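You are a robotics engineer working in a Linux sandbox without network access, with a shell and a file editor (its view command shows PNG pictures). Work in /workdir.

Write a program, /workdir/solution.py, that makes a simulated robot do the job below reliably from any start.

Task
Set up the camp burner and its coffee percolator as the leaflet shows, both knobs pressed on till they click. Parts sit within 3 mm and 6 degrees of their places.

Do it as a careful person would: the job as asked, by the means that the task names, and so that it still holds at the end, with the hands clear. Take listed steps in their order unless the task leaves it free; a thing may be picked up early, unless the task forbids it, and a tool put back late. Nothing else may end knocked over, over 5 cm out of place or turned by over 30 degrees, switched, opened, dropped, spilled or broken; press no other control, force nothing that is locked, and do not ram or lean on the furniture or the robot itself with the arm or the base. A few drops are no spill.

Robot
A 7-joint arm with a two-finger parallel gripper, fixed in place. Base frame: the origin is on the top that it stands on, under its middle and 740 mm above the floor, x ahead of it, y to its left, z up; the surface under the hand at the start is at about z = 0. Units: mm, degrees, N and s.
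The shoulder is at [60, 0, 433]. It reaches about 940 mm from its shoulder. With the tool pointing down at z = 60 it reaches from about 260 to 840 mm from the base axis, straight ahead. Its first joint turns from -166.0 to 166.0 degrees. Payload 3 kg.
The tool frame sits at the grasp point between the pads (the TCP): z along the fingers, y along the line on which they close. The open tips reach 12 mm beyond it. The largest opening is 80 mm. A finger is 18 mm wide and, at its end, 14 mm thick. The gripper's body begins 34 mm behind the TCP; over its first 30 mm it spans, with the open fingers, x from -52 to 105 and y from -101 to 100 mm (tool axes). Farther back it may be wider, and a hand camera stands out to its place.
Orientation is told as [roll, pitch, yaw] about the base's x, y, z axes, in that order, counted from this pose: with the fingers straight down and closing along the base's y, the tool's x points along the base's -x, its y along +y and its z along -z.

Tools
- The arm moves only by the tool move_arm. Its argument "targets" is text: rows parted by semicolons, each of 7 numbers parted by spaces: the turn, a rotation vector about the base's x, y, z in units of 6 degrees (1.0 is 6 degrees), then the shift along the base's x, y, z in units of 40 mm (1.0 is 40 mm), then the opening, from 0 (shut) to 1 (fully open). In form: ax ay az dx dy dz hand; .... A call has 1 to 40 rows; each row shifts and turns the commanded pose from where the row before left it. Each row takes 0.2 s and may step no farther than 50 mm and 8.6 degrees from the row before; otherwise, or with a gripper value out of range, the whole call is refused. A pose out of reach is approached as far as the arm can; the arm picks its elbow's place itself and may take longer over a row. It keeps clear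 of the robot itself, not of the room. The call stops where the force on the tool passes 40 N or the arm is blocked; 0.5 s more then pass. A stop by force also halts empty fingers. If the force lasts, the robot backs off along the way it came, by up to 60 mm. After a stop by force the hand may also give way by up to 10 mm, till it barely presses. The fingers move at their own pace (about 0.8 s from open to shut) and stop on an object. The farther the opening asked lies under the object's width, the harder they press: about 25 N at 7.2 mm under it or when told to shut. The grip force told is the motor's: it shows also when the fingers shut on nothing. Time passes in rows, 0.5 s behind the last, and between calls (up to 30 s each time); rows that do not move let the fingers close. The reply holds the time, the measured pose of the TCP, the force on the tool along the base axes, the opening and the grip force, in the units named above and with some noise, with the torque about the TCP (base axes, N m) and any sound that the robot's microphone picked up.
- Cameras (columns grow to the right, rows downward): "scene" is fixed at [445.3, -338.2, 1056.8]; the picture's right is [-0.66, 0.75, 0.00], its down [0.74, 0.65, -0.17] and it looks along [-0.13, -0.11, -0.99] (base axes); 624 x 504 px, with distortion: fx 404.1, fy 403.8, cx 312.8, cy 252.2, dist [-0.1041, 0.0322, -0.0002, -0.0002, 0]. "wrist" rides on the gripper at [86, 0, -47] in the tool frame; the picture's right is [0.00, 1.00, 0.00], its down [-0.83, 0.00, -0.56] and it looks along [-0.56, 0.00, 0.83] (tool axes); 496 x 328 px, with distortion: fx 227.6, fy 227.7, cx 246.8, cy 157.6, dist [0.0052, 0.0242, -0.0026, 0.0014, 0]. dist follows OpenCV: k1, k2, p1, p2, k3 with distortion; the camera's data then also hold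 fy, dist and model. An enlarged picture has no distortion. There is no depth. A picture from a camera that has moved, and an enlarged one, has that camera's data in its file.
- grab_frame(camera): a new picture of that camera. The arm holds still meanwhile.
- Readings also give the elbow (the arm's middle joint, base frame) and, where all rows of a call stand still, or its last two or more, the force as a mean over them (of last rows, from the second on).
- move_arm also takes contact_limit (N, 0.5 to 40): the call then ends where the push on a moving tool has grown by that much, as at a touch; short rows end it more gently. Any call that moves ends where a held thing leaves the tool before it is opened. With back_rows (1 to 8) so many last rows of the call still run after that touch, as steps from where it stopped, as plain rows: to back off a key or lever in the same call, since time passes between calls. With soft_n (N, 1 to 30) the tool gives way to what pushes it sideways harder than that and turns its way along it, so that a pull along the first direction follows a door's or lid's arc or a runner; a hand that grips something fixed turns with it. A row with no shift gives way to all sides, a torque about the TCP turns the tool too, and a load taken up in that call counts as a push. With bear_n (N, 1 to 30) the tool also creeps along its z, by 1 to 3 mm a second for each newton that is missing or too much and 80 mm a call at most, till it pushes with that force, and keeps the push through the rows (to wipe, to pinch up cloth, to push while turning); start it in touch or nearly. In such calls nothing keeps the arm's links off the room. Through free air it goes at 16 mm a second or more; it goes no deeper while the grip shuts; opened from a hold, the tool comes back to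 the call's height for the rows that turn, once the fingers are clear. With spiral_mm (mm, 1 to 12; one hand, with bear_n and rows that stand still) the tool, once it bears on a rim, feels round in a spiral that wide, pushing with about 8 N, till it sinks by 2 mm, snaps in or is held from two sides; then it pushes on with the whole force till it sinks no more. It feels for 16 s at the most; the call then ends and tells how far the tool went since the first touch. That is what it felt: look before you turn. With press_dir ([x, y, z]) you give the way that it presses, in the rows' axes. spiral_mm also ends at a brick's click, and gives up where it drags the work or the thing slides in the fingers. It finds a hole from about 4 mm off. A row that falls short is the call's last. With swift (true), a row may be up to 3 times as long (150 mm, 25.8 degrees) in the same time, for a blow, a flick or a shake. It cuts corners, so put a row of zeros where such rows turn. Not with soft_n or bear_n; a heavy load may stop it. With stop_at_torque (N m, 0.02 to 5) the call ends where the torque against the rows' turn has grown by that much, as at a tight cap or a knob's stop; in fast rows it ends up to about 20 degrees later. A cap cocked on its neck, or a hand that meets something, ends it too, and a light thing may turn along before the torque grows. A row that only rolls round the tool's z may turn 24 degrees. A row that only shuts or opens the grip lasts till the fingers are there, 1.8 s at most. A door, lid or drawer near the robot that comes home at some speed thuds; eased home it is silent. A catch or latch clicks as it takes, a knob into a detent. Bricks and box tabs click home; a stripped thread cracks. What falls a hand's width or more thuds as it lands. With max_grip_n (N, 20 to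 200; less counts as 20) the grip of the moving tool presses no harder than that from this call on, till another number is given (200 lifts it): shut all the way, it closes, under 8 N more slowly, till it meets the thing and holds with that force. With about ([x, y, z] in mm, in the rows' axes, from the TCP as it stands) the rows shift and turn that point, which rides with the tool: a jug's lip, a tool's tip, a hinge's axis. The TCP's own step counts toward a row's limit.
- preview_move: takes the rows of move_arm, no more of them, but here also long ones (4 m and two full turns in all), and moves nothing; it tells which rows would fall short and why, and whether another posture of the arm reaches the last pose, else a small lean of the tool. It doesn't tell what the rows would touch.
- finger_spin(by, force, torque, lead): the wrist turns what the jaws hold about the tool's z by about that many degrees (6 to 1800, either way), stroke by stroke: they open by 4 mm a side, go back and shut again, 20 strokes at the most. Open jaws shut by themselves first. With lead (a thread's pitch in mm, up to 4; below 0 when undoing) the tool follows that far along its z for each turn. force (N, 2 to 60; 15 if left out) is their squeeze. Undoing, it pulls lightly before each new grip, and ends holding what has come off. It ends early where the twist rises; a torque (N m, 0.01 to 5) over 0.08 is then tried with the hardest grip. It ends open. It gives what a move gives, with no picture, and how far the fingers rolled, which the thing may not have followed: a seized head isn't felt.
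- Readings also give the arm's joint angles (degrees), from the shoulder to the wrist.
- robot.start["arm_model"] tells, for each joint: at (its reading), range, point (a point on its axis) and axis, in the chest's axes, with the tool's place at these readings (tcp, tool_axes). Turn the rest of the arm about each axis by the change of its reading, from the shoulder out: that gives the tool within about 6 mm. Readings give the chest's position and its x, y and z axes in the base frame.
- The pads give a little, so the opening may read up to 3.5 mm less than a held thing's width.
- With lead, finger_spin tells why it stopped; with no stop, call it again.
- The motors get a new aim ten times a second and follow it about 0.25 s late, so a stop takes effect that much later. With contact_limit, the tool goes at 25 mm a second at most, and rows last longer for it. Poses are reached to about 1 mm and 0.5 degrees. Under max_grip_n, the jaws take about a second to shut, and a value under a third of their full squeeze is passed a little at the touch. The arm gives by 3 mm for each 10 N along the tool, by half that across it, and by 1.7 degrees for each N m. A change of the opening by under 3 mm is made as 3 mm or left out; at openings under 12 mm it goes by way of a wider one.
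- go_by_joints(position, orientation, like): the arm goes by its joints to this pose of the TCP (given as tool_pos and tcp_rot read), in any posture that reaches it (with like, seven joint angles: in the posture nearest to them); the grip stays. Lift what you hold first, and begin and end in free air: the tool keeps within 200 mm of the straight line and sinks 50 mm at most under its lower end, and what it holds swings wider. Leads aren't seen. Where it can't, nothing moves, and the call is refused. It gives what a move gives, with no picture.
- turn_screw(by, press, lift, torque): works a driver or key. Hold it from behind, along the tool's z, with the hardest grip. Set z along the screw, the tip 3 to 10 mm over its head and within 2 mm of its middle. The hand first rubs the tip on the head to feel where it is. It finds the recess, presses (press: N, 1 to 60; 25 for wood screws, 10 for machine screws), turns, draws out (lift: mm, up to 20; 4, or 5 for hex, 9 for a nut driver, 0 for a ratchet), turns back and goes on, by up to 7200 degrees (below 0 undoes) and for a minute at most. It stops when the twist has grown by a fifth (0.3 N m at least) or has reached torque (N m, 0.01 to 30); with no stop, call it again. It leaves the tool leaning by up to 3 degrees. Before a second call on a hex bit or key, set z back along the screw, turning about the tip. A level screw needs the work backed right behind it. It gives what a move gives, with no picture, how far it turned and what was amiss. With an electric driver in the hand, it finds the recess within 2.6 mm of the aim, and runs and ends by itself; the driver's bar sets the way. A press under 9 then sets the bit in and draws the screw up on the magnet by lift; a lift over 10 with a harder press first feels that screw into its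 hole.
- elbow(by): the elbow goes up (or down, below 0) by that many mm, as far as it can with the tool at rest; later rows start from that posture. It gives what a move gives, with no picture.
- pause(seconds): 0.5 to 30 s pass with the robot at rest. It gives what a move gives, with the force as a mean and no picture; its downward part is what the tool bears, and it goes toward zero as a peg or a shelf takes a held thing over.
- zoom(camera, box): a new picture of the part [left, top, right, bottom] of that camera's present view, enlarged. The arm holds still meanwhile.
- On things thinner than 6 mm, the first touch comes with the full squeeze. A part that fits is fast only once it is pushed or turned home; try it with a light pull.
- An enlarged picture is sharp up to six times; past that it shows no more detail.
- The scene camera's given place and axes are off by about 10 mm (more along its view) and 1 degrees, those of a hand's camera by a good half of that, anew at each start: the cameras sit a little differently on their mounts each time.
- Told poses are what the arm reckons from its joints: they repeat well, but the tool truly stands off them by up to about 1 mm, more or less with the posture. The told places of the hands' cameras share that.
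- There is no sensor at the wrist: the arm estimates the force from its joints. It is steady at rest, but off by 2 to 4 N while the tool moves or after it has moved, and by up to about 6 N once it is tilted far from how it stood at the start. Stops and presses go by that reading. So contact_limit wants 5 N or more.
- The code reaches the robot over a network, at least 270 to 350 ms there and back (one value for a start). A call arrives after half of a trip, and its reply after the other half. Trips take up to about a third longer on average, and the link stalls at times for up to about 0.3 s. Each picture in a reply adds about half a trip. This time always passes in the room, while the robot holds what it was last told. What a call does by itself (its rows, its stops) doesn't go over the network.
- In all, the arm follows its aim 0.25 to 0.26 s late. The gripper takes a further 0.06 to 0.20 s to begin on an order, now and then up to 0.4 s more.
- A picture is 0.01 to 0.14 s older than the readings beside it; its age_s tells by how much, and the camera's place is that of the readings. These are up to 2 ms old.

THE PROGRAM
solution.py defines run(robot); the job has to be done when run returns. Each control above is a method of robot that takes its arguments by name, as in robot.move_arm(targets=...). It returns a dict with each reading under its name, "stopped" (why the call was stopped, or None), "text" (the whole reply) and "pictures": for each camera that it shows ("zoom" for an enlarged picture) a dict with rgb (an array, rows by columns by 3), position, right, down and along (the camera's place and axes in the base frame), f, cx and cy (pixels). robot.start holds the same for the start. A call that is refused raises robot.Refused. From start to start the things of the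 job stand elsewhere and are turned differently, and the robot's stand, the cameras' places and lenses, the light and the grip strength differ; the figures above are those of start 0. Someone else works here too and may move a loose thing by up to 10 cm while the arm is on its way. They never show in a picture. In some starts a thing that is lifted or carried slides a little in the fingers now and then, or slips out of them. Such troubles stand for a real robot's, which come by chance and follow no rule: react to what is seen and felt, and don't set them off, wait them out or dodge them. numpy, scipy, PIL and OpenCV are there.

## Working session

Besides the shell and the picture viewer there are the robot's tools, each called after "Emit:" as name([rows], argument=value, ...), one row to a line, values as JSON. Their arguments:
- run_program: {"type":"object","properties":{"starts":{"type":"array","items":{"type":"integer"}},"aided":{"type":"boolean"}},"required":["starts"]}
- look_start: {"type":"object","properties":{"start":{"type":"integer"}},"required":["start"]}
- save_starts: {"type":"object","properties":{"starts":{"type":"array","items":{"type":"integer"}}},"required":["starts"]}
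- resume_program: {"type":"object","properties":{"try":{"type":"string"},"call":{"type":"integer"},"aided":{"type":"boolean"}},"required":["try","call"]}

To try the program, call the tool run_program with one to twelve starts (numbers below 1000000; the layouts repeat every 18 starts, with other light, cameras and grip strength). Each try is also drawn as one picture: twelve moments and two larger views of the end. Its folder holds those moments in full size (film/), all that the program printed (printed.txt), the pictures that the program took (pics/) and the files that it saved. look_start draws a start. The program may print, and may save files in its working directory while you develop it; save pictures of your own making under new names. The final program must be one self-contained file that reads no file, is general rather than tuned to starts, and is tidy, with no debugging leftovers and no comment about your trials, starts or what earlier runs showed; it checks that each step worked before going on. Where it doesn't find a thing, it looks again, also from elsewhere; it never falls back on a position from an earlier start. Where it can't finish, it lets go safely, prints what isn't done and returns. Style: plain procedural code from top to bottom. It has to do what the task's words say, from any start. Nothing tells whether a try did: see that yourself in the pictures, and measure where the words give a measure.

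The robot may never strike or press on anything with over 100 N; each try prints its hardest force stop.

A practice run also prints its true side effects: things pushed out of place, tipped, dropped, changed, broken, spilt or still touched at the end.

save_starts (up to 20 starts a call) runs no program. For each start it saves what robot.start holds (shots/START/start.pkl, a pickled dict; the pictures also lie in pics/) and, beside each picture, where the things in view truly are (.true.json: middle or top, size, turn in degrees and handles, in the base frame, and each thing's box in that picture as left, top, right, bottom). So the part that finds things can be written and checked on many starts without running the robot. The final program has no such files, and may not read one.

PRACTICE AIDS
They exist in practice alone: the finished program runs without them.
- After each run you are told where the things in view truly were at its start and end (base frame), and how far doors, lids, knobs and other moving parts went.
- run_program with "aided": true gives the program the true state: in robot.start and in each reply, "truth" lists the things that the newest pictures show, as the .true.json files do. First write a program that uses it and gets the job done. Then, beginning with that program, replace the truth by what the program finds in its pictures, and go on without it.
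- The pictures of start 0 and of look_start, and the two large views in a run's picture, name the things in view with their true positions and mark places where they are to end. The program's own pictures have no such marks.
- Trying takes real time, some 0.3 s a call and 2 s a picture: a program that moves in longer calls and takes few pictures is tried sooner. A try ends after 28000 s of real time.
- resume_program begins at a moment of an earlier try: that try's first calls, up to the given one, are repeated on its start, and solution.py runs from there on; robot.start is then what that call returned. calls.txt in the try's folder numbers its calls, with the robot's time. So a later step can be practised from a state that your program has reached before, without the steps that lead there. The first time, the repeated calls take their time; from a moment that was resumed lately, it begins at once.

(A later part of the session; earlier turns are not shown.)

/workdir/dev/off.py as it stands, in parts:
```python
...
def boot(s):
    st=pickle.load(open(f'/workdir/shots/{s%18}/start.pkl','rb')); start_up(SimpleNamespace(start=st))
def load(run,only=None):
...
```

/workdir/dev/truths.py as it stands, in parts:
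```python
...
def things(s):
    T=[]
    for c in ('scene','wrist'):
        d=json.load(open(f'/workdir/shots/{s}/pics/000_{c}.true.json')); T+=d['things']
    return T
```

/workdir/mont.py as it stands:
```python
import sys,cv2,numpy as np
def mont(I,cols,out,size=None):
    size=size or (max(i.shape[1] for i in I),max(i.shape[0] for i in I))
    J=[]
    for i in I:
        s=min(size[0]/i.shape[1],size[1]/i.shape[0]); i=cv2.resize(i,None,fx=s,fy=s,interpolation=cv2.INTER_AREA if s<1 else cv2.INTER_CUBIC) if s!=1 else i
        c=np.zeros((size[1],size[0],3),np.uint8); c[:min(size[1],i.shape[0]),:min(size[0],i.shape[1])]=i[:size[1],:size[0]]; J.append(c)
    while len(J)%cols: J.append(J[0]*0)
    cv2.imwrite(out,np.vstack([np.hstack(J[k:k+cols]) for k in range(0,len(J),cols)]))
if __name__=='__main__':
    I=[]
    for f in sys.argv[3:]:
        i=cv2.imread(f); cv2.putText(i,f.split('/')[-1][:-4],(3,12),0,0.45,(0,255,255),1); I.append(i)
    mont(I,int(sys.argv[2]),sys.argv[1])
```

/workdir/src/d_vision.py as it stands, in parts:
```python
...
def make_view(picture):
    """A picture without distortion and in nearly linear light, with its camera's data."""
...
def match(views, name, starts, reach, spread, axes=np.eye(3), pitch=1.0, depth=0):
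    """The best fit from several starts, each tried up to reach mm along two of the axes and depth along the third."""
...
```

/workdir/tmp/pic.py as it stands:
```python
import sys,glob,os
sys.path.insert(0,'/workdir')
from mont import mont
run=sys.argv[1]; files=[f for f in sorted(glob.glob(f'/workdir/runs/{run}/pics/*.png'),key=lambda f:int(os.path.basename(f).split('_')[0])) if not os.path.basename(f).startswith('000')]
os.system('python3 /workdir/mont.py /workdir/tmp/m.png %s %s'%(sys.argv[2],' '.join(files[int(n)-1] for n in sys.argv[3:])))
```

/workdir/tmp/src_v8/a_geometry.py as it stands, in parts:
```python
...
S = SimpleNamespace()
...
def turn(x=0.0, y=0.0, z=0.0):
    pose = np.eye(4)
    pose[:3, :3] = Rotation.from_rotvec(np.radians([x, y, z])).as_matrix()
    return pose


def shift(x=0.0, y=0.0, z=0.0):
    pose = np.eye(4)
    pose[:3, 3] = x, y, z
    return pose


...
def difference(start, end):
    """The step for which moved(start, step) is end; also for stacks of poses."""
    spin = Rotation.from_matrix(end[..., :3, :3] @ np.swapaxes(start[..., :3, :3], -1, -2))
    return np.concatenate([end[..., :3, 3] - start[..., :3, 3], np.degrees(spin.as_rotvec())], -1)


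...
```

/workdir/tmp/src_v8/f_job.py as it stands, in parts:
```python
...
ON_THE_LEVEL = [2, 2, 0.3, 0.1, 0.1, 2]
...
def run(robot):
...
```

View /workdir/tmp/m.png

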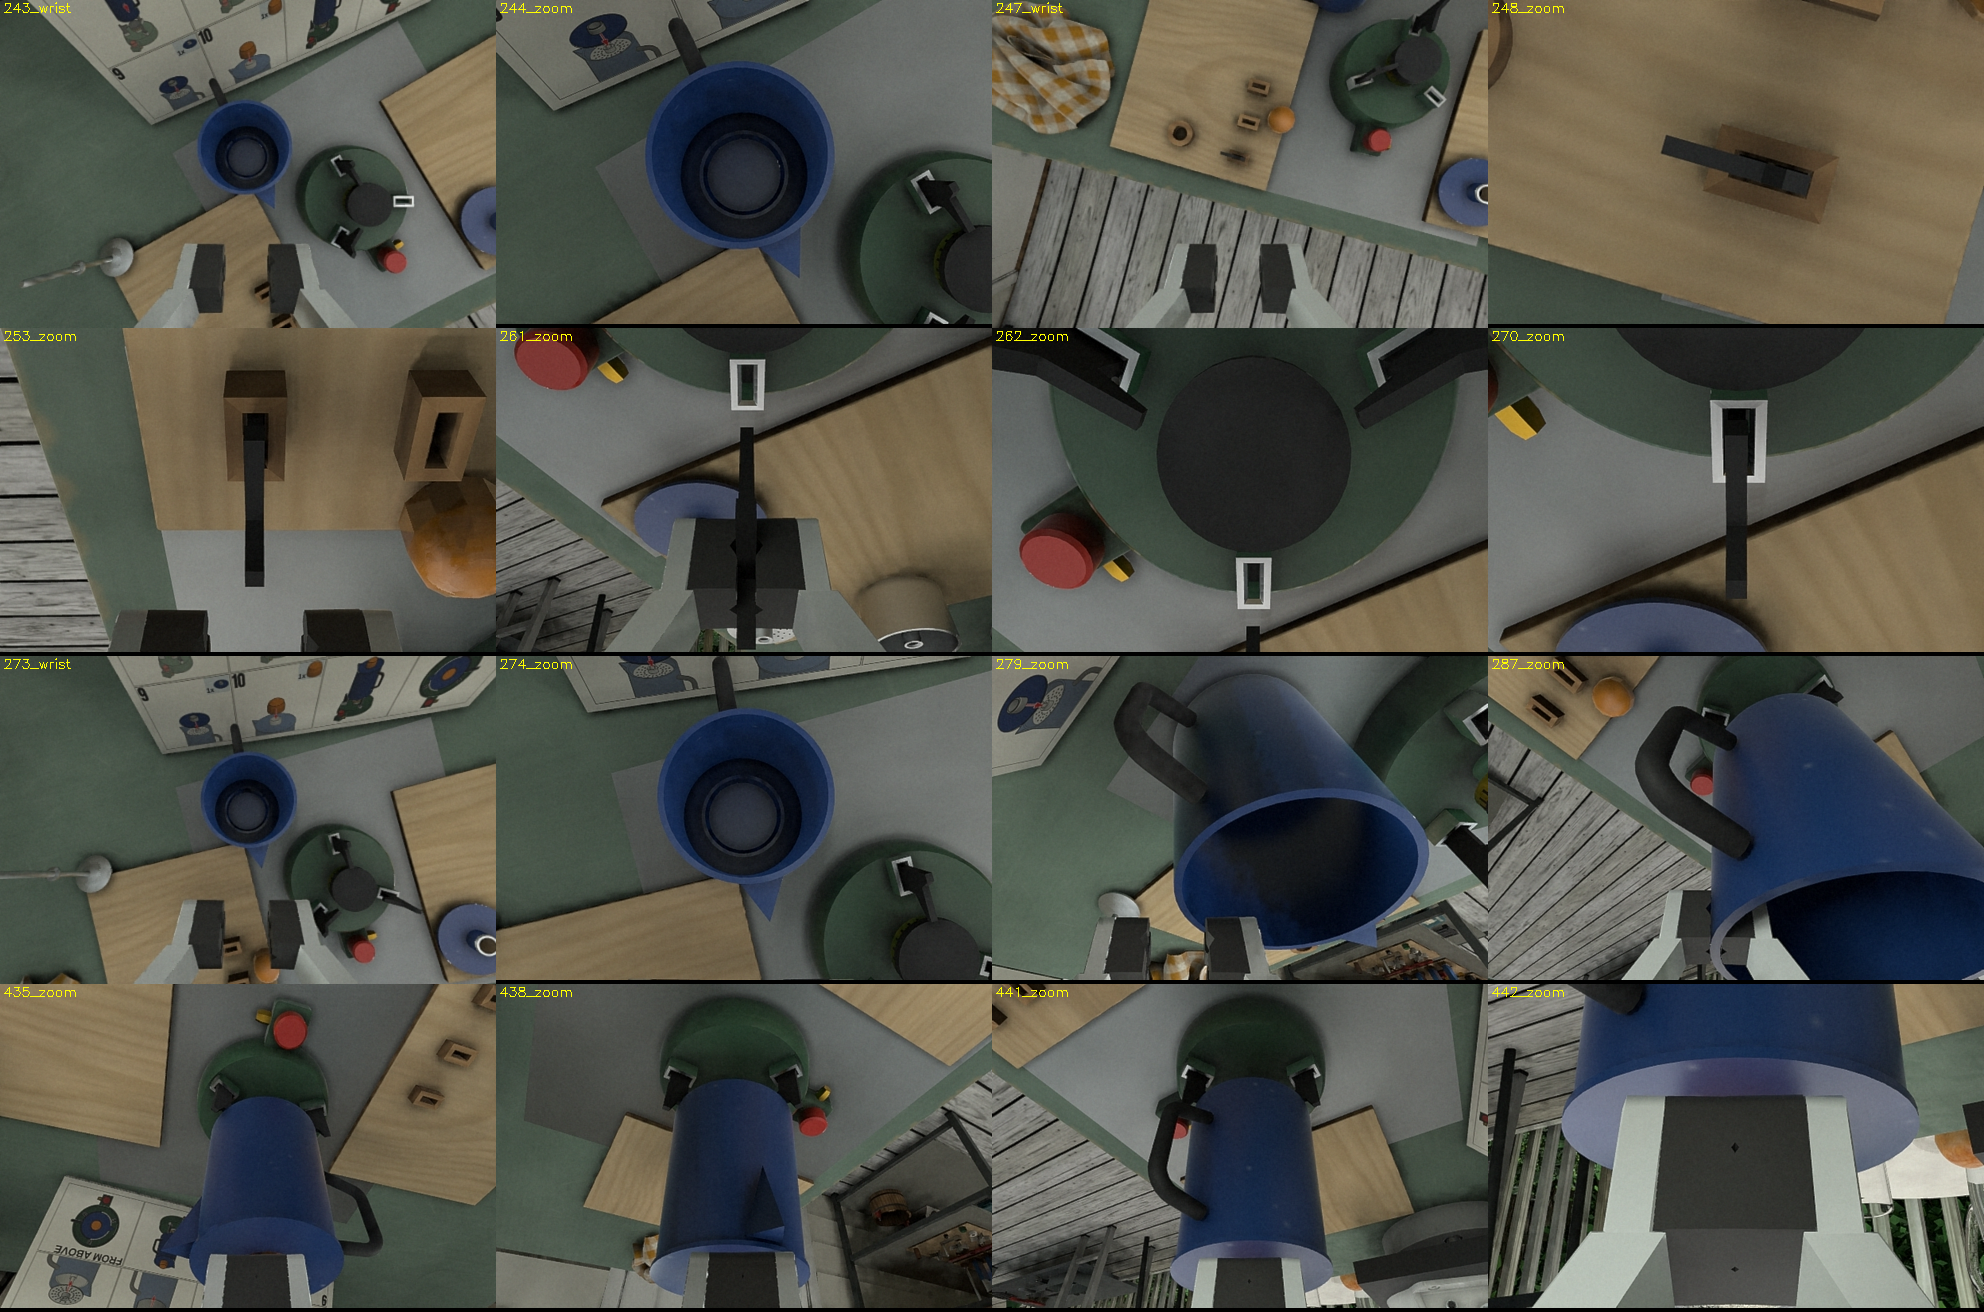

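```bash
cd /workdir && cp solution.py tmp/solution_v8_final.py && ./build.py && cat build.py
```

```text
2038 lines
#!/usr/bin/env python3
"""build.py final | build.py [dev files...]"""
import sys,glob,re
src=''.join(open(f).read() for f in sorted(glob.glob('/workdir/src/*.py')))
if sys.argv[1:]==['final']:
    src=''.join(l for l in src.splitlines(True) if not l.rstrip().endswith('#dev'))
else:
    src+='\n'+''.join(open('/workdir/dev/'+f).read()+'\n' for f in ['hooks.py']+sys.argv[1:])
open('/workdir/solution.py','w').write(src); compile(src,'solution.py','exec'); print(len(src.splitlines()),'lines')
```

Emit:
run_program(starts=[124,113,114,117], aided=true)

```text
start 124: the program ran to its end; ended at 1139 s after 485 calls; force stops 0; side effects: none; picture: runs/061_start124/film.png
truly, at the start (base frame, mm): camp burner middle [145.0, -485.0, 24.0], turned 90.0 degrees; burner head middle [118.0, -641.0, 21.0], turned 50.0 degrees; burner cap middle [159.0, -788.0, 16.0], turned -109.0 degrees; pot support middle [283.0, -659.0, 35.0], turned 89.0 degrees; pot support middle [233.0, -658.0, 35.0], turned 89.0 degrees; pot support middle [183.0, -657.0, 35.0], turned 89.0 degrees; coffee pot middle [42.0, -337.0, 68.0], turned 175.0 degrees; pump stem middle [23.0, -808.0, 64.0], turned 157.0 degrees; coffee basket middle [165.0, -156.0, 27.0], turned 90.0 degrees; spreader plate middle [295.0, -162.0, 14.0], turned 148.0 degrees; pot lid middle [249.0, -335.0, 19.0], turned 143.0 degrees; gas knob middle [314.0, -690.0, 16.0], turned 4.0 degrees; lid knob middle [218.0, -608.0, 21.0], turned 100.0 degrees; coffee pot board middle [170.0, -248.0, 4.0], turned 90.0 degrees; percolator leaflet middle [-169.0, -454.0, 133.0], turned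 83.0 degrees; burner board middle [182.0, -714.0, 12.0], turned 89.0 degrees
truly, at the end (base frame, mm): camp burner middle [145.0, -485.0, 24.0], turned 90.0 degrees; pot support middle [149.0, -448.0, 61.0], turned 60.0 degrees; pot support middle [149.0, -523.0, 61.0], turned -60.0 degrees; pot support middle [84.0, -485.0, 61.0], turned -180.0 degrees; coffee pot middle [127.0, -475.0, 138.0], turned 90.0 degrees; pot lid middle [128.0, -486.0, 203.0], turned 113.0 degrees; gas knob middle [217.0, -485.0, 34.0], turned 5.0 degrees; lid knob middle [128.0, -486.0, 215.0], turned 107.0 degrees; percolator leaflet middle [-169.0, -454.0, 133.0], turned 83.0 degrees; burner board middle [182.0, -714.0, 12.0], turned 89.0 degrees; coffee pot board middle [170.0, -248.0, 4.0], turned 90.0 degrees

start 113: the program ran to its end; ended at 748 s after 379 calls; force stops 0; side effects: none; picture: runs/061_start113/film.png
truly, at the start (base frame, mm): camp burner middle [214.0, -485.0, 24.0], turned 84.0 degrees; burner head middle [353.0, -752.0, 21.0], turned 133.0 degrees; burner cap middle [76.0, -818.0, 13.0], turned 15.0 degrees; pot support middle [320.0, -650.0, 35.0], turned 90.0 degrees; pot support middle [270.0, -650.0, 35.0], turned 90.0 degrees; pot support middle [220.0, -650.0, 35.0], turned 90.0 degrees; coffee pot middle [136.0, -338.0, 68.0], turned -179.0 degrees; pump stem middle [200.0, -737.0, 68.0], turned 58.0 degrees; coffee basket middle [281.0, -84.0, 23.0], turned -65.0 degrees; spreader plate middle [370.0, -195.0, 11.0], turned 7.0 degrees; pot lid middle [338.0, -316.0, 19.0], turned 173.0 degrees; gas knob middle [282.0, -600.0, 16.0], turned 98.0 degrees; lid knob middle [164.0, -661.0, 21.0], turned 32.0 degrees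; percolator leaflet middle [-96.0, -596.0, 133.0], turned 99.0 degrees
truly, at the end (base frame, mm): camp burner middle [214.0, -485.0, 24.0], turned 84.0 degrees; pot support middle [213.0, -524.0, 61.0], turned -66.0 degrees; pot support middle [153.0, -479.0, 61.0], turned 174.0 degrees; coffee pot middle [197.0, -472.0, 138.0], turned 84.0 degrees; pot lid middle [195.0, -484.0, 203.0], turned -58.0 degrees; gas knob middle [285.0, -493.0, 34.0], turned 2.0 degrees; lid knob middle [195.0, -484.0, 215.0], turned 101.0 degrees; percolator leaflet middle [-96.0, -596.0, 133.0], turned 99.0 degrees; burner board middle [220.0, -707.0, 12.0], turned 90.0 degrees; coffee pot board middle [220.0, -248.0, 4.0], turned 90.0 degrees

start 114: the program ran to its end; ended at 761 s after 365 calls; force stops 0; side effects: none; picture: runs/061_start114/film.png
truly, at the start (base frame, mm): camp burner middle [454.0, -203.0, 24.0], turned 0.0 degrees; burner head middle [223.0, -310.0, 23.0], turned 0.0 degrees; burner cap middle [156.0, -205.0, 16.0], turned -4.0 degrees; pot support middle [300.0, -320.0, 35.0], turned 0.0 degrees; pot support middle [300.0, -270.0, 35.0], turned 0.0 degrees; pot support middle [300.0, -220.0, 35.0], turned 0.0 degrees; coffee pot middle [666.0, -134.0, 68.0], turned 28.0 degrees; pump stem middle [220.0, -59.0, 64.0], turned -84.0 degrees; coffee basket middle [801.0, -204.0, 27.0], turned -2.0 degrees; spreader plate middle [824.0, -335.0, 14.0], turned -78.0 degrees; pot lid middle [602.0, -303.0, 19.0], turned -88.0 degrees; gas knob middle [369.0, -352.0, 12.0], turned 105.0 degrees; lid knob middle [342.0, -169.0, 21.0], turned -106.0 degrees; burner board middle [243.0, -220.0, 12.0], turned 0.0 degrees
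truly, at the end (base frame, mm): camp burner middle [454.0, -203.0, 24.0], turned 0.0 degrees; pot support middle [492.0, -207.0, 61.0], turned -30.0 degrees; pot support middle [416.0, -207.0, 61.0], turned -150.0 degrees; pot support middle [454.0, -142.0, 61.0], turned 90.0 degrees; coffee pot middle [465.0, -184.0, 138.0], turned -1.0 degrees; pot lid middle [455.0, -184.0, 203.0], turned -120.0 degrees; gas knob middle [453.0, -275.0, 34.0], turned -165.0 degrees; lid knob middle [455.0, -184.0, 215.0], turned -93.0 degrees; percolator leaflet middle [381.0, 90.0, 133.0], turned 5.0 degrees; burner board middle [243.0, -220.0, 12.0], turned 0.0 degrees; coffee pot board middle [709.0, -206.0, 4.0], turned -2.0 degrees

start 117: the program ran to its end; ended at 707 s after 364 calls; force stops 0; side effects: none; picture: runs/061_start117/film.png
truly, at the start (base frame, mm): camp burner middle [199.0, -480.0, 24.0], turned 88.0 degrees; burner head middle [123.0, -719.0, 21.0], turned 3.0 degrees; burner cap middle [75.0, -800.0, 13.0], turned -27.0 degrees; pot support middle [320.0, -650.0, 35.0], turned 90.0 degrees; pot support middle [270.0, -650.0, 35.0], turned 90.0 degrees; pot support middle [220.0, -650.0, 35.0], turned 90.0 degrees; coffee pot middle [150.0, -293.0, 68.0], turned 120.0 degrees; pump stem middle [94.0, -633.0, 68.0], turned -150.0 degrees; coffee basket middle [215.0, -156.0, 27.0], turned 90.0 degrees; spreader plate middle [311.0, -143.0, 14.0], turned -101.0 degrees; pot lid middle [341.0, -315.0, 19.0], turned 141.0 degrees; gas knob middle [266.0, -799.0, 16.0], turned 69.0 degrees; lid knob middle [221.0, -595.0, 21.0], turned -24.0 degrees; percolator leaflet middle [-119.0, -488.0, 133.0], turned 87.0 degrees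; coffee pot board middle [220.0, -248.0, 4.0], turned 90.0 degrees
truly, at the end (base frame, mm): camp burner middle [199.0, -480.0, 24.0], turned 88.0 degrees; pot support middle [201.0, -518.0, 61.0], turned -62.0 degrees; pot support middle [137.0, -477.0, 61.0], turned 178.0 degrees; coffee pot middle [182.0, -467.0, 138.0], turned 87.0 degrees; pot lid middle [181.0, -479.0, 203.0], turned -120.0 degrees; gas knob middle [271.0, -482.0, 34.0], turned -38.0 degrees; lid knob middle [181.0, -479.0, 215.0], turned 152.0 degrees; percolator leaflet middle [-119.0, -488.0, 133.0], turned 87.0 degrees; burner board middle [220.0, -707.0, 12.0], turned 90.0 degrees; coffee pot board middle [220.0, -248.0, 4.0], turned 90.0 degrees
```

```bash
cd /workdir; grep -h '#dev' src/*.py | grep -v '^\s*note(' ; for s in 124 113 114 117; do echo "== $s"; grep -E 'pot|POT|side|handle|drawing|before' runs/061_start$s/log.txt | grep -v TRUTH | cut -c1-190 | sed 's/  */ /g' | awk '{ $2=""; print }' ; done
```

```text
    S.force = np.array(reply['ft_force'])  #dev
    view.number = S.count  #dev
        found = match([view], name, [pose], 1 if name in HOLDERS else 3, [1, 1, 0.5, 0.5, 0.5, 1])[0]  #dev
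    robot = Spy(robot)  #dev
    finish()  #dev
== 124
49.7  c21 p8 zoom for pot 0.70
49.7  c22 p9 seen pot 0.82 err [ 1.1 -0.3 -0.4] tilt 0/0 yaw -0
366.6  c185 p67 blocker pot
375.6  c189 p69 look pot 0.88 err [ 1.6 -0.3 -0.1] tilt 1/0 yaw -0
375.6  c189 p69 hold pot cost 2.0 (0, 0, 9) of 204
395.2  c193 p70 look pot 0.60 err [ 1. -0.7 0.2] tilt 1/0 yaw -1
410.2  c200 p70 LOSE pot [ 54. -339. 68.]
414.2  c203 p71 zoom for pot 0.69
414.2  c204 p72 zoom for pot 0.52
414.2  c205 p73 zoom for pot 0.34
516.0  c215 p77 located pot 0.73 [ 52. -343. 68.] err [ 0.2 -0.3 0.2] tilt 0/0 yaw 1
550.5  c219 p79 look pot 0.91 err [ 0.9 -0.5 0.2] tilt 1/0 yaw 1
550.5  c219 p79 hold pot cost 1.9 (0, 0, 24) of 213
569.2  c223 p80 look pot 0.62 err [ 0.1 -0.2 -0.4] tilt 0/0 yaw 0
580.0  c228 p80 put down pot [ -7. -510. 0.] 0.8343883416060767 lean 0 low 0
599.3  c238 p82 look pot 0.74 err [21.3 -4.2 0.3] tilt 0/0 yaw 169 WRONG
692.1  c297 p98 look pot 0.73 err [21.1 -4. 0.2] tilt 0/0 yaw 169 WRONG
692.1  c297 p98 hold pot cost 1.9 (0, 0, 3) of 167
708.3  c301 p99 look pot 0.59 err [ 0.3 -0.2 0.1] tilt 0/0 yaw 0
708.3  c301 p99 hold pot cost 1.8 (0, 0, 2) of 190
719.6  c305 p100 look pot 0.65 err [ 0.3 -0.3 0.3] tilt 0/0 yaw 0
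737.6  c313 p101 in hand pot q 0.63 0.62 [ 0.2 0.2 0.1 -0.1 -0.1 0.1] [-0. 0.1 0.9 -0.1 -0.2 -0.1] err [ 0.2 -0.4 0.1] tilt 1/0 yaw 0
749.9  c321 p103 check pot q 0.65 0 [ 0.4 -0.9 -0.1 -0. -0.1 0.6] err [ 0.4 -0.6 -0. ] tilt 0/0 yaw 1
790.4  c338 p108 target pot q 0.85 [ 0.5 -0.6 0. 0.1 0. 0.6]
1040.4  c433 p134 target pot q 0.75 [ 0.3 -0.1 -0. 0. 0. 0.1]
1119.4  c476 p143 side q 0.76 0.77 [-0.2 1.3 -0.1 -0.1 -0. -0. ]
1126.2  c479 p144 side q 0.89 0.70 [-0.5 0.8 -0. -0.1 -0. -0.2]
1133.5  c482 p145 side q 0.85 0.85 [ 0. -0.4 -0. -0.1 -0. 0. ]
1133.5  c482 p145 POT OFF [-0.2 0.6 -0. -0.1 -0. -0. ] err [ 0.6 -0.6 0.2] tilt 0/0 yaw 0 err [ 0.4 -0.4 0.1] tilt 0/0 yaw 0
== 113
53.7  c21 p8 zoom for pot 0.77
53.7  c22 p9 seen pot 0.88 err [ 0.2 -0.2 -0.3] tilt 0/0 yaw 0
235.9  c118 p42 blocker pot
243.6  c122 p44 look pot 0.93 err [ 0.9 -0.1 0. ] tilt 0/0 yaw 0
243.6  c122 p44 hold pot cost 1.9 (0, 0, 9) of 207
260.6  c126 p45 look pot 0.68 err [ 1.3 -0.8 0.4] tilt 1/0 yaw -0
270.9  c131 p45 put down pot [ 58. -338. 0.] 0.8346281083372049 lean 0 low 0
287.0  c141 p47 look pot 0.72 err [-11.2 -9.1 3.7] tilt 12/6 yaw 55 WRONG
420.3  c217 p67 look pot 0.92 err [-0.5 0.6 0.8] tilt 5/6 yaw -0
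420.3  c217 p67 hold pot cost 2.0 (0, 0, 1) of 182
436.5  c221 p68 look pot 0.66 err [0.8 0.2 0.4] tilt 6/6 yaw -0
453.7  c229 p69 in hand pot q 0.71 0.71 [-0.4 -0.2 -0.1 -0.1 -0.5 -0.2] [-0.5 -0.2 -0.1 -0.1 -0.5 -0.2] err [ 0.4 -0.7 -0.4] tilt 0/1 yaw -1
465.6  c237 p71 check pot q 0.68 0 [ 0. -1. -0.2 0. -0.1 -0.1] err [-0.3 -1. -0.1] tilt 0/0 yaw -0
496.7  c254 p76 target pot q 0.84 [-0.2 -0.7 0.1 0.1 -0. -0.5]
642.3  c327 p94 target pot q 0.81 [ 0.5 -0.2 0.1 -0.2 -0.1 0.3]
727.3  c370 p103 side q 0.77 0.82 [-0.3 0.6 -0.2 0.1 0.1 0.2]
735.5  c373 p104 side q 0.89 0.77 [-0.4 0.5 -0.2 0.2 0.1 0.2]
742.9  c376 p105 side q 0.84 0.89 [-0.3 -0.7 -0.2 0.1 0.1 0.3]
742.9  c376 p105 POT OFF [-0.3 0.1 -0.2 0.2 0.1 0.2] err [ 0.3 -0.8 0.3] tilt 0/0 yaw -0 err [-0.3 -0.2 0.1] tilt 0/0 yaw -0
== 114
55.6  c21 p8 zoom for pot 0.64
55.6  c22 p9 seen pot 0.91 err [-0.4 -0.5 -0.5] tilt 0/0 yaw -0
394.1  c201 p63 look pot 0.91 err [-0.7 -0.9 -0.4] tilt 1/0 yaw -0
394.1  c201 p63 hold pot cost 1.9 (0, 0, 3) of 185
410.9  c205 p64 look pot 0.68 err [ 0.3 0. -0.2] tilt 1/0 yaw -0
427.4  c213 p65 in hand pot q 0.56 0.69 [-0.3 -0.3 0. -0. 0.2 0.4] [-0.6 -0.4 -2.4 -0.3 -0. -0.1] err [-0.3 0.4 -0.5] tilt 0/0 yaw 1
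439.7  c221 p67 check pot q 0.68 0 [ 0.4 0.5 -0.2 0.3 -0. -0.6] err [-0.1 -0.7 -0.1] tilt 0/0 yaw -0
472.7  c238 p72 target pot q 0.93 [-0.3 0. -0.1 -0. -0. -0.8]
621.6  c310 p90 target pot q 0.74 [ 0.8 0.4 0. 0.2 0.1 -0.4]
738.4  c356 p99 side q 0.71 0.80 [-0. -2.1 0.1 -0.2 -0.1 2.1]
748.7  c359 p100 side q 0.85 0.78 [-0. -1.2 0.1 -0.2 -0.1 1.5]
755.3  c362 p101 side q 0.84 0.87 [-0.7 -0.8 0.1 -0.1 -0.1 1.2]
755.3  c362 p101 POT OFF [-0.3 -1.4 0.1 -0.2 -0.1 1.6] err [-0.6 -0.4 0.1] tilt 0/0 yaw -1 err [-1. -0.4 0.2] tilt 0/0 yaw -0
== 117
51.2  c21 p8 zoom for pot 0.71
51.2  c22 p9 seen pot 0.88 err [ 0.6 -0.2 -0.7] tilt 0/0 yaw 0
389.3  c203 p63 look pot 0.95 err [ 0.4 -0.6 -0.1] tilt 0/0 yaw 0
389.3  c203 p63 hold pot cost 2.1 (0, 0, 25) of 136
403.6  c207 p64 look pot 0.64 err [-0. -0.6 0.4] tilt 0/0 yaw 0
419.8  c215 p65 in hand pot q 0.59 0.68 [-0.6 -0.3 0.2 -0.3 -0.1 -0. ] [-0.7 -0.6 -1.2 -0. 0.2 0.3] err [-0. 0.6 0.5] tilt 0/0 yaw 1
431.6  c223 p67 check pot q 0.62 0 [ 1.1 -0.3 -0.2 0.3 0.2 -0.9] err [ 0.6 -0.6 -0.2] tilt 0/0 yaw 0
463.3  c240 p72 target pot q 0.79 [ 0.7 -0.5 -0. 0. 0.2 -1.4]
607.5  c312 p90 target pot q 0.76 [ 0.4 0.3 0. -0.2 -0. -0.1]
688.4  c355 p99 side q 0.70 0.79 [-0.6 -0.7 0. 0.2 -0.1 1.4]
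695.0  c358 p100 side q 0.93 0.76 [-0.7 -0.5 0. 0.2 -0.1 1.6]
702.1  c361 p101 side q 0.84 0.89 [-1.2 -1.7 -0. 0.2 -0.1 1.2]
702.1  c361 p101 POT OFF [-0.8 -1. 0. 0.2 -0.1 1.4] err [ 0.5 0.1 -0.1] tilt 0/0 yaw -1 err [ 0.3 0.9 -0. ] tilt 0/0 yaw -0
```

```bash
cd /workdir && for s in 113 114; do ls runs/060_start$s/pics/*.png | wc -l; tail -32 runs/060_start$s/calls.txt | tr '\n' ';'; echo; done; n=$(ls runs/060_start113/pics/*.png | wc -l); python3 tmp/pic.py 060_start113 4 $(seq $((n-13)) $((n-2)))
```

```text
110
352 746.9 s move_arm;353 749.3 s move_arm;354 754.2 s move_arm;355 756.5 s move_arm;356 756.8 s zoom;357 757.4 s zoom;358 759.2 s move_arm;359 760.6 s move_arm;360 762.1 s move_arm;361 764.0 s move_arm;362 765.3 s move_arm;363 768.1 s move_arm;364 768.4 s zoom;365 770.8 s move_arm;366 772.4 s move_arm;367 774.3 s move_arm;368 775.7 s move_arm;369 777.4 s move_arm;370 779.0 s move_arm;371 781.7 s move_arm;372 782.1 s zoom;373 785.6 s move_arm;374 787.9 s move_arm;375 788.2 s zoom;376 792.0 s move_arm;377 794.3 s move_arm;378 794.6 s zoom;379 799.0 s move_arm;380 801.2 s move_arm;381 801.5 s zoom;382 802.1 s zoom;383 805.8 s move_arm;
102
327 719.5 s move_arm;328 734.3 s move_arm;329 736.6 s move_arm;330 737.1 s zoom;331 737.7 s zoom;332 739.7 s move_arm;333 741.2 s move_arm;334 742.7 s move_arm;335 744.8 s move_arm;336 746.1 s move_arm;337 748.9 s move_arm;338 749.3 s zoom;339 751.4 s move_arm;340 753.6 s move_arm;341 755.3 s move_arm;342 757.2 s move_arm;343 758.7 s move_arm;344 760.5 s move_arm;345 762.2 s move_arm;346 764.8 s move_arm;347 765.3 s zoom;348 768.7 s move_arm;349 771.2 s move_arm;350 771.5 s zoom;351 779.0 s move_arm;352 781.3 s move_arm;353 781.6 s zoom;354 785.6 s move_arm;355 787.8 s move_arm;356 788.2 s zoom;357 788.8 s zoom;358 792.6 s move_arm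;
```

View /workdir/tmp/m.png

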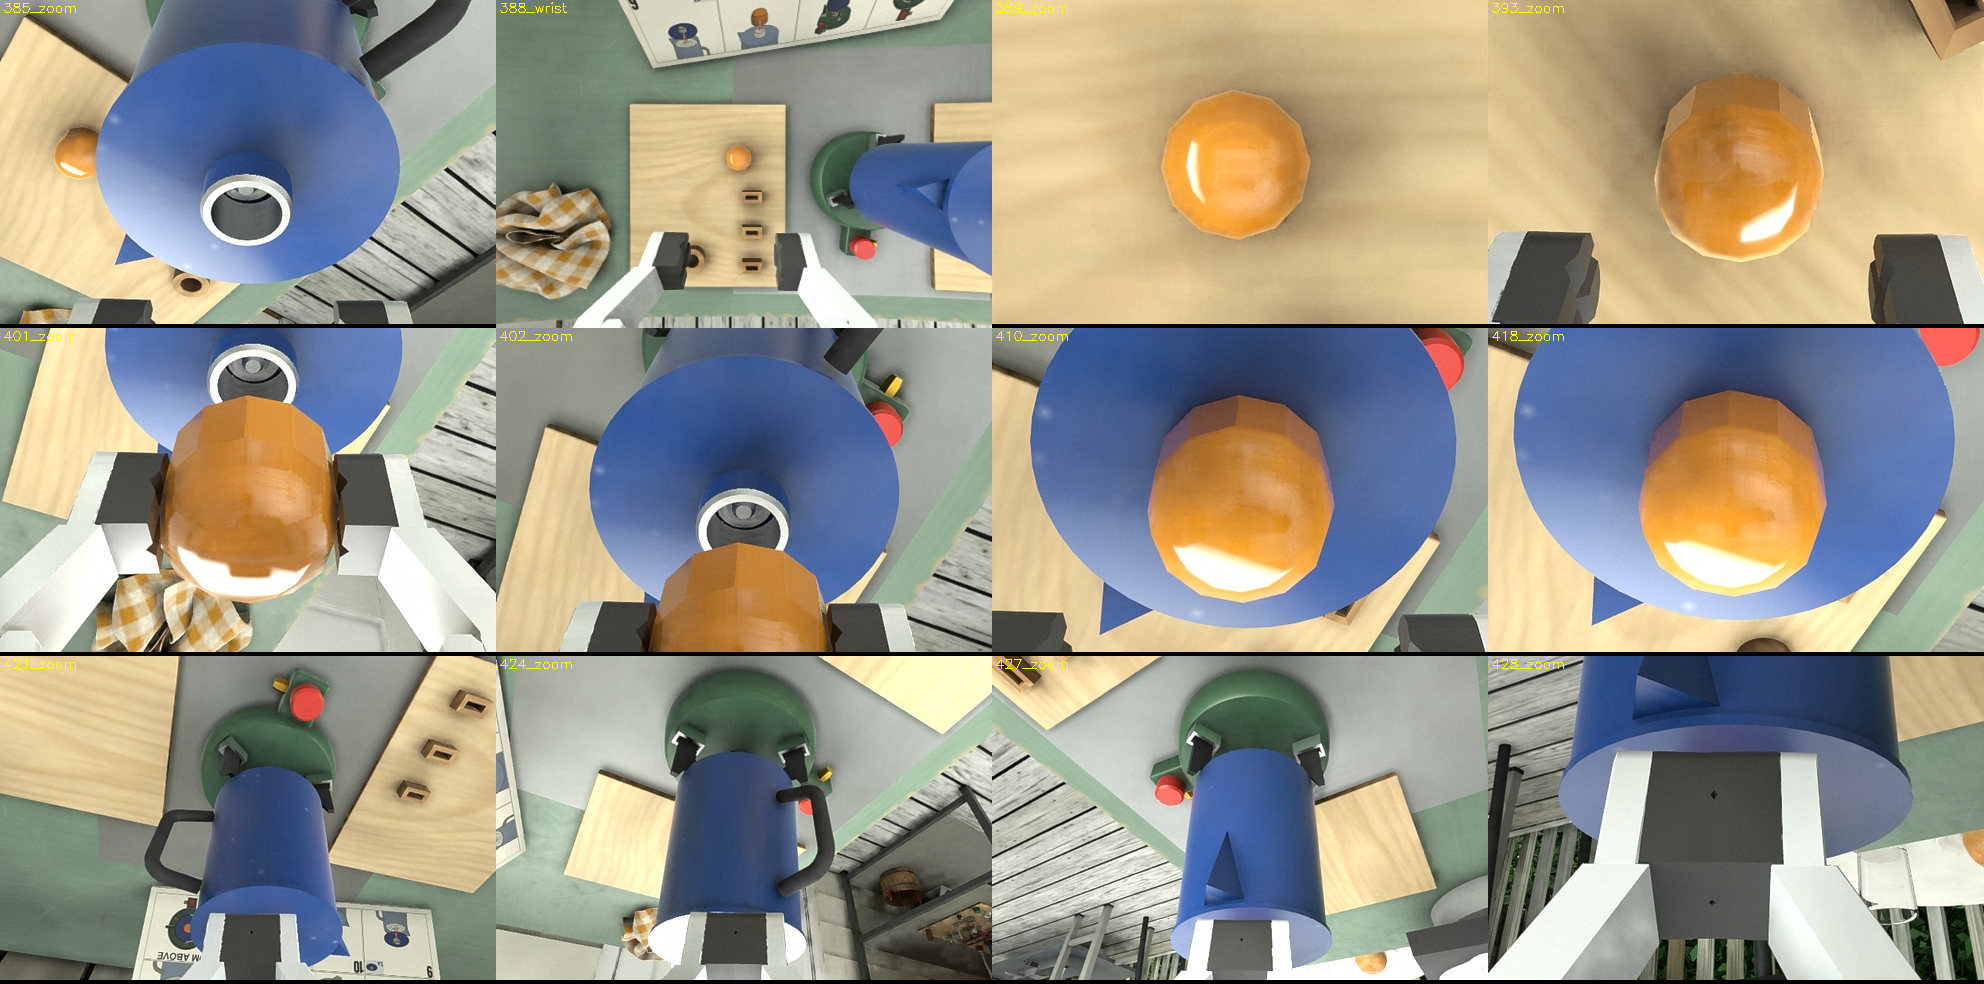

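```bash
cd /workdir && ls runs/060_start113/film | head -5; cat runs/060_start113/printed.txt | head; cat > tmp/p1.py <<'EOF'
exec(open('/workdir/dev/off.py').read())
def load_final(run):
    s=int(run.split('start')[-1]); boot(s); run='/workdir/runs/'+run
    files=sorted(glob.glob(run+'/pics/*.png'),key=lambda f:int(os.path.basename(f).split('_')[0]))
    def pic(f):
        p=json.load(open(f[:-3]+'json')); p['rgb']=cv2.imread(f)[:,:,::-1]; return p
    files=[f for f in files if not os.path.basename(f).startswith('000')]
    return files,pic
if __name__=='__main__':
  for s in (113,114,117,124):
    L=pickle.load(open(f'/workdir/runs/061_start{s}/log.pkl','rb'))
    files,pic=load_final(f'060_start{s}'); S.mount=L['records'][0]['mount']; S.mount_error=L['mount_error']; S.width=0
    S.things=dict(L['things']); B=S.things['burner']
    for f in files[-4:-1]:
        v=make_view(pic(f))
        b=match([v],'burner',[B],3,ON_THE_LEVEL)
        for starts in ([0],range(-12,13,2),range(0,360,3)):
            p=match([v],'pot',[B@shift(z=78)@turn(z=y) for y in starts],4,ON_THE_LEVEL)
            print(s,len(starts),'q %.2f %.2f'%(b[1],p[1]),difference(b[0]@shift(z=78),p[0]).round(1),p[0][:2,3].round(1),b[0][:2,3].round(1))
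EOF
python3 tmp/p1.py
```

```text
00_0s.png
01_24s.png
02_64s.png
03_114s.png
04_155s.png
113 1 q 0.76 0.61 [-0.9 -1.7  0.  -0.   0.  -1.1] [ 195.  -484.8] [ 195.8 -483.1]
113 13 q 0.76 0.81 [-0.9 -1.7  0.1 -0.   0.  -5.7] [ 195.  -484.8] [ 195.8 -483.1]
113 120 q 0.76 0.81 [-0.9 -1.7  0.1 -0.   0.  -5.7] [ 195.  -484.8] [ 195.8 -483.1]
113 1 q 0.89 0.58 [-0.4 -2.2  0.  -0.   0.  -0.3] [ 195.  -485.6] [ 195.3 -483.4]
113 13 q 0.89 0.79 [-0.4 -1.9 -0.  -0.   0.  -5.3] [ 194.9 -485.4] [ 195.3 -483.4]
113 120 q 0.89 0.83 [  -0.4   -2.1    0.    -0.2    0.2 -177.2] [ 195.  -485.6] [ 195.3 -483.4]
113 1 q 0.85 0.82 [-0.8 -0.3  0.  -0.  -0.  -0.1] [ 195.3 -484.1] [ 196.  -483.7]
113 13 q 0.85 0.86 [-0.8 -0.4  0.   0.  -0.  -6. ] [ 195.2 -484.2] [ 196.  -483.7]
113 120 q 0.85 0.86 [-0.8 -0.4  0.   0.  -0.  -6. ] [ 195.2 -484.2] [ 196.  -483.7]
114 1 q 0.70 0.60 [-1.2 -1.  -0.1  0.   0.  -1.6] [ 451.9 -186.7] [ 452.9 -185.8]
114 13 q 0.70 0.76 [-1.5  2.  -0.  -0.   0.  -4.7] [ 451.6 -183.7] [ 452.9 -185.8]
114 120 q 0.70 0.76 [ -1.6   2.2   0.    0.4   0.2 126.4] [ 451.5 -183.5] [ 452.9 -185.8]
114 1 q 0.92 0.51 [-1.8 -2.1 -0.   0.   0.  -0.8] [ 451.3 -188.2] [ 452.9 -186.1]
114 13 q 0.92 0.77 [-1.5  1.1  0.  -0.  -0.  -3.7] [ 451.5 -184.9] [ 452.9 -186.1]
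114 120 q 0.92 0.78 [-1.5  1.1 -0.  -0.  -0.  -3.7] [ 451.6 -185. ] [ 452.9 -186.1]
114 1 q 0.75 0.75 [-1.2  0.2 -0.  -0.  -0.   0.2] [ 452.4 -184.7] [ 453.3 -185. ]
114 13 q 0.75 0.81 [-1.2  0.3 -0.1 -0.  -0.  -3.3] [ 452.3 -184.6] [ 453.3 -185. ]
114 120 q 0.75 0.81 [-1.2  0.3 -0.1 -0.  -0.  -3.3] [ 452.3 -184.6] [ 453.3 -185. ]
117 1 q 0.79 0.80 [ 0.7  1.8 -0.  -0.   0.  -0.7] [ 182.3 -476.6] [ 181.8 -478.2]
117 13 q 0.79 0.80 [ 0.7  1.8 -0.  -0.   0.  -0.7] [ 182.3 -476.6] [ 181.8 -478.2]
117 120 q 0.79 0.80 [ 0.7  1.8 -0.  -0.   0.  -0.7] [ 182.3 -476.6] [ 181.8 -478.2]
117 1 q 0.93 0.78 [ 0.8  1.6  0.  -0.   0.  -0.7] [ 181.9 -477. ] [ 181.3 -478.5]
117 13 q 0.93 0.78 [ 0.8  1.6  0.  -0.   0.  -0.7] [ 181.9 -477. ] [ 181.3 -478.5]
117 120 q 0.93 0.76 [   1.     1.2    0.1    0.5    0.3 -174.1] [ 182.  -477.5] [ 181.3 -478.5]
117 1 q 0.85 0.90 [ 1.2  2.8  0.   0.  -0.  -0.2] [ 182.  -476.2] [ 181.1 -478.8]
117 13 q 0.85 0.90 [ 1.2  2.8  0.1  0.   0.  -1.8] [ 182.  -476.1] [ 181.1 -478.8]
117 120 q 0.85 0.90 [ 1.2  2.8  0.   0.  -0.  -0.2] [ 182.  -476.2] [ 181.1 -478.8]
124 1 q 0.80 0.48 [-0.5 -1.2 -0.  -0.  -0.  -0.2] [ 127.4 -485.8] [ 127.9 -484.5]
124 13 q 0.80 0.50 [-0.5 -1.2 -0.  -0.  -0.   7.9] [ 127.4 -485.8] [ 127.9 -484.5]
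124 120 q 0.80 0.74 [ -0.5  -1.1  -0.   -0.   -0.2 101.8] [ 127.4 -485.8] [ 127.9 -484.5]
124 1 q 0.87 0.53 [ 0.8 -0.9  0.  -0.   0.   0.1] [ 127.7 -486. ] [ 127. -485.]
124 13 q 0.87 0.57 [ 0.8 -0.7  0.  -0.  -0.  11.3] [ 127.8 -485.8] [ 127. -485.]
124 120 q 0.87 0.83 [   0.9   -0.7    0.     0.1    0.3 -175.4] [ 127.8 -485.8] [ 127. -485.]
124 1 q 0.91 0.72 [ 0.3  1.   0.  -0.  -0.  -0.2] [ 127.7 -484.3] [ 127.5 -485.2]
124 13 q 0.91 0.73 [ 0.3  1.1  0.  -0.  -0.  -7. ] [ 127.7 -484.3] [ 127.5 -485.2]
124 120 q 0.91 0.77 [   0.2    0.8   -0.     0.1    0.3 -175.4] [ 127.6 -484.5] [ 127.5 -485.2]
```

```bash
cd /workdir && cat src/a_geometry.py | sed -n 1,95p; ls shots; ls shots/5 shots/5/pics
```

```text
"""Sets up the camp burner and its percolator.

Every thing is found by matching the edges of its shape in the hand camera's pictures.
Poses are 4 x 4 matrices in mm; a part's frame has its origin in the middle of its foot.
"""
from itertools import chain
from types import SimpleNamespace

import cv2
import numpy as np
from scipy.optimize import least_squares
from scipy.spatial import Delaunay, cKDTree
from scipy.spatial.transform import Rotation

S = SimpleNamespace()


# ---------------------------------------------------------------- geometry

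def turn(x=0.0, y=0.0, z=0.0):
    pose = np.eye(4)
    pose[:3, :3] = Rotation.from_rotvec(np.radians([x, y, z])).as_matrix()
    return pose


def shift(x=0.0, y=0.0, z=0.0):
    pose = np.eye(4)
    pose[:3, 3] = x, y, z
    return pose


def shifted(poses, steps):
    """A stack of poses, each shifted by the step or by its own one."""
    result = poses.copy()
    result[:, :3, 3] += steps
    return result


def apply(pose, points):
    return np.asarray(points) @ pose[:3, :3].T + pose[:3, 3]


def unit(vectors):
    return vectors / np.maximum(np.linalg.norm(vectors, axis=-1, keepdims=True), 1e-9)


def moved(pose, step):
    """The pose shifted by step[:3] and turned about its own origin by step[3:] (degrees)."""
    result = turn(*step[3:]) @ pose
    result[:3, 3] = pose[:3, 3] + step[:3]
    return result


def difference(start, end):
    """The step for which moved(start, step) is end; also for stacks of poses."""
    spin = Rotation.from_matrix(end[..., :3, :3] @ np.swapaxes(start[..., :3, :3], -1, -2))
    return np.concatenate([end[..., :3, 3] - start[..., :3, 3], np.degrees(spin.as_rotvec())], -1)


def distance(start, end):
    return np.linalg.norm(end[..., :3, 3] - start[..., :3, 3], axis=-1)


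def tilt(pose):
    return np.degrees(np.arccos(np.clip(pose[..., 2, 2], -1, 1)))


def heading(pose):
    return np.degrees(np.arctan2(pose[1, 0] - pose[0, 1], pose[0, 0] + pose[1, 1]))


def upright(pose):
    return shift(*pose[:3, 3]) @ turn(z=heading(pose))


def lattice(xs, ys, zs):
    return np.stack(np.meshgrid(xs, ys, zs, indexing='ij'), -1).reshape(-1, 3).astype(float)


def spaced(start, end, spacing):
    """Evenly spread points along a segment, without its ends."""
    count = int(np.linalg.norm(end - start) / spacing + 0.63)
    return start + (np.arange(count)[:, None] + 0.5) / max(count, 1) * (end - start)


def circle(radius, height, spacing):
    angles = np.linspace(0, 2 * np.pi, max(8, int(2 * np.pi * radius / spacing)), endpoint=False)
    return np.stack([radius * np.cos(angles), radius * np.sin(angles), np.full(len(angles), height)], 1)


def loop(corners):
    return list(zip(corners, np.roll(corners, -1, 0)))


DOWN = turn(y=180)
0
1
10
1000
1001
1002
1003
1004
1005
1006
1007
1008
1009
1010
1011
1012
1013
1014
1015
1016
1017
1018
1019
11
12
13
14
15
16
17
2
3
4
5
6
7
8
9
shots/5:
pics
start.pkl

shots/5/pics:
000_scene.json
000_scene.png
000_scene.true.json
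000_wrist.json
000_wrist.png
000_wrist.true.json
```

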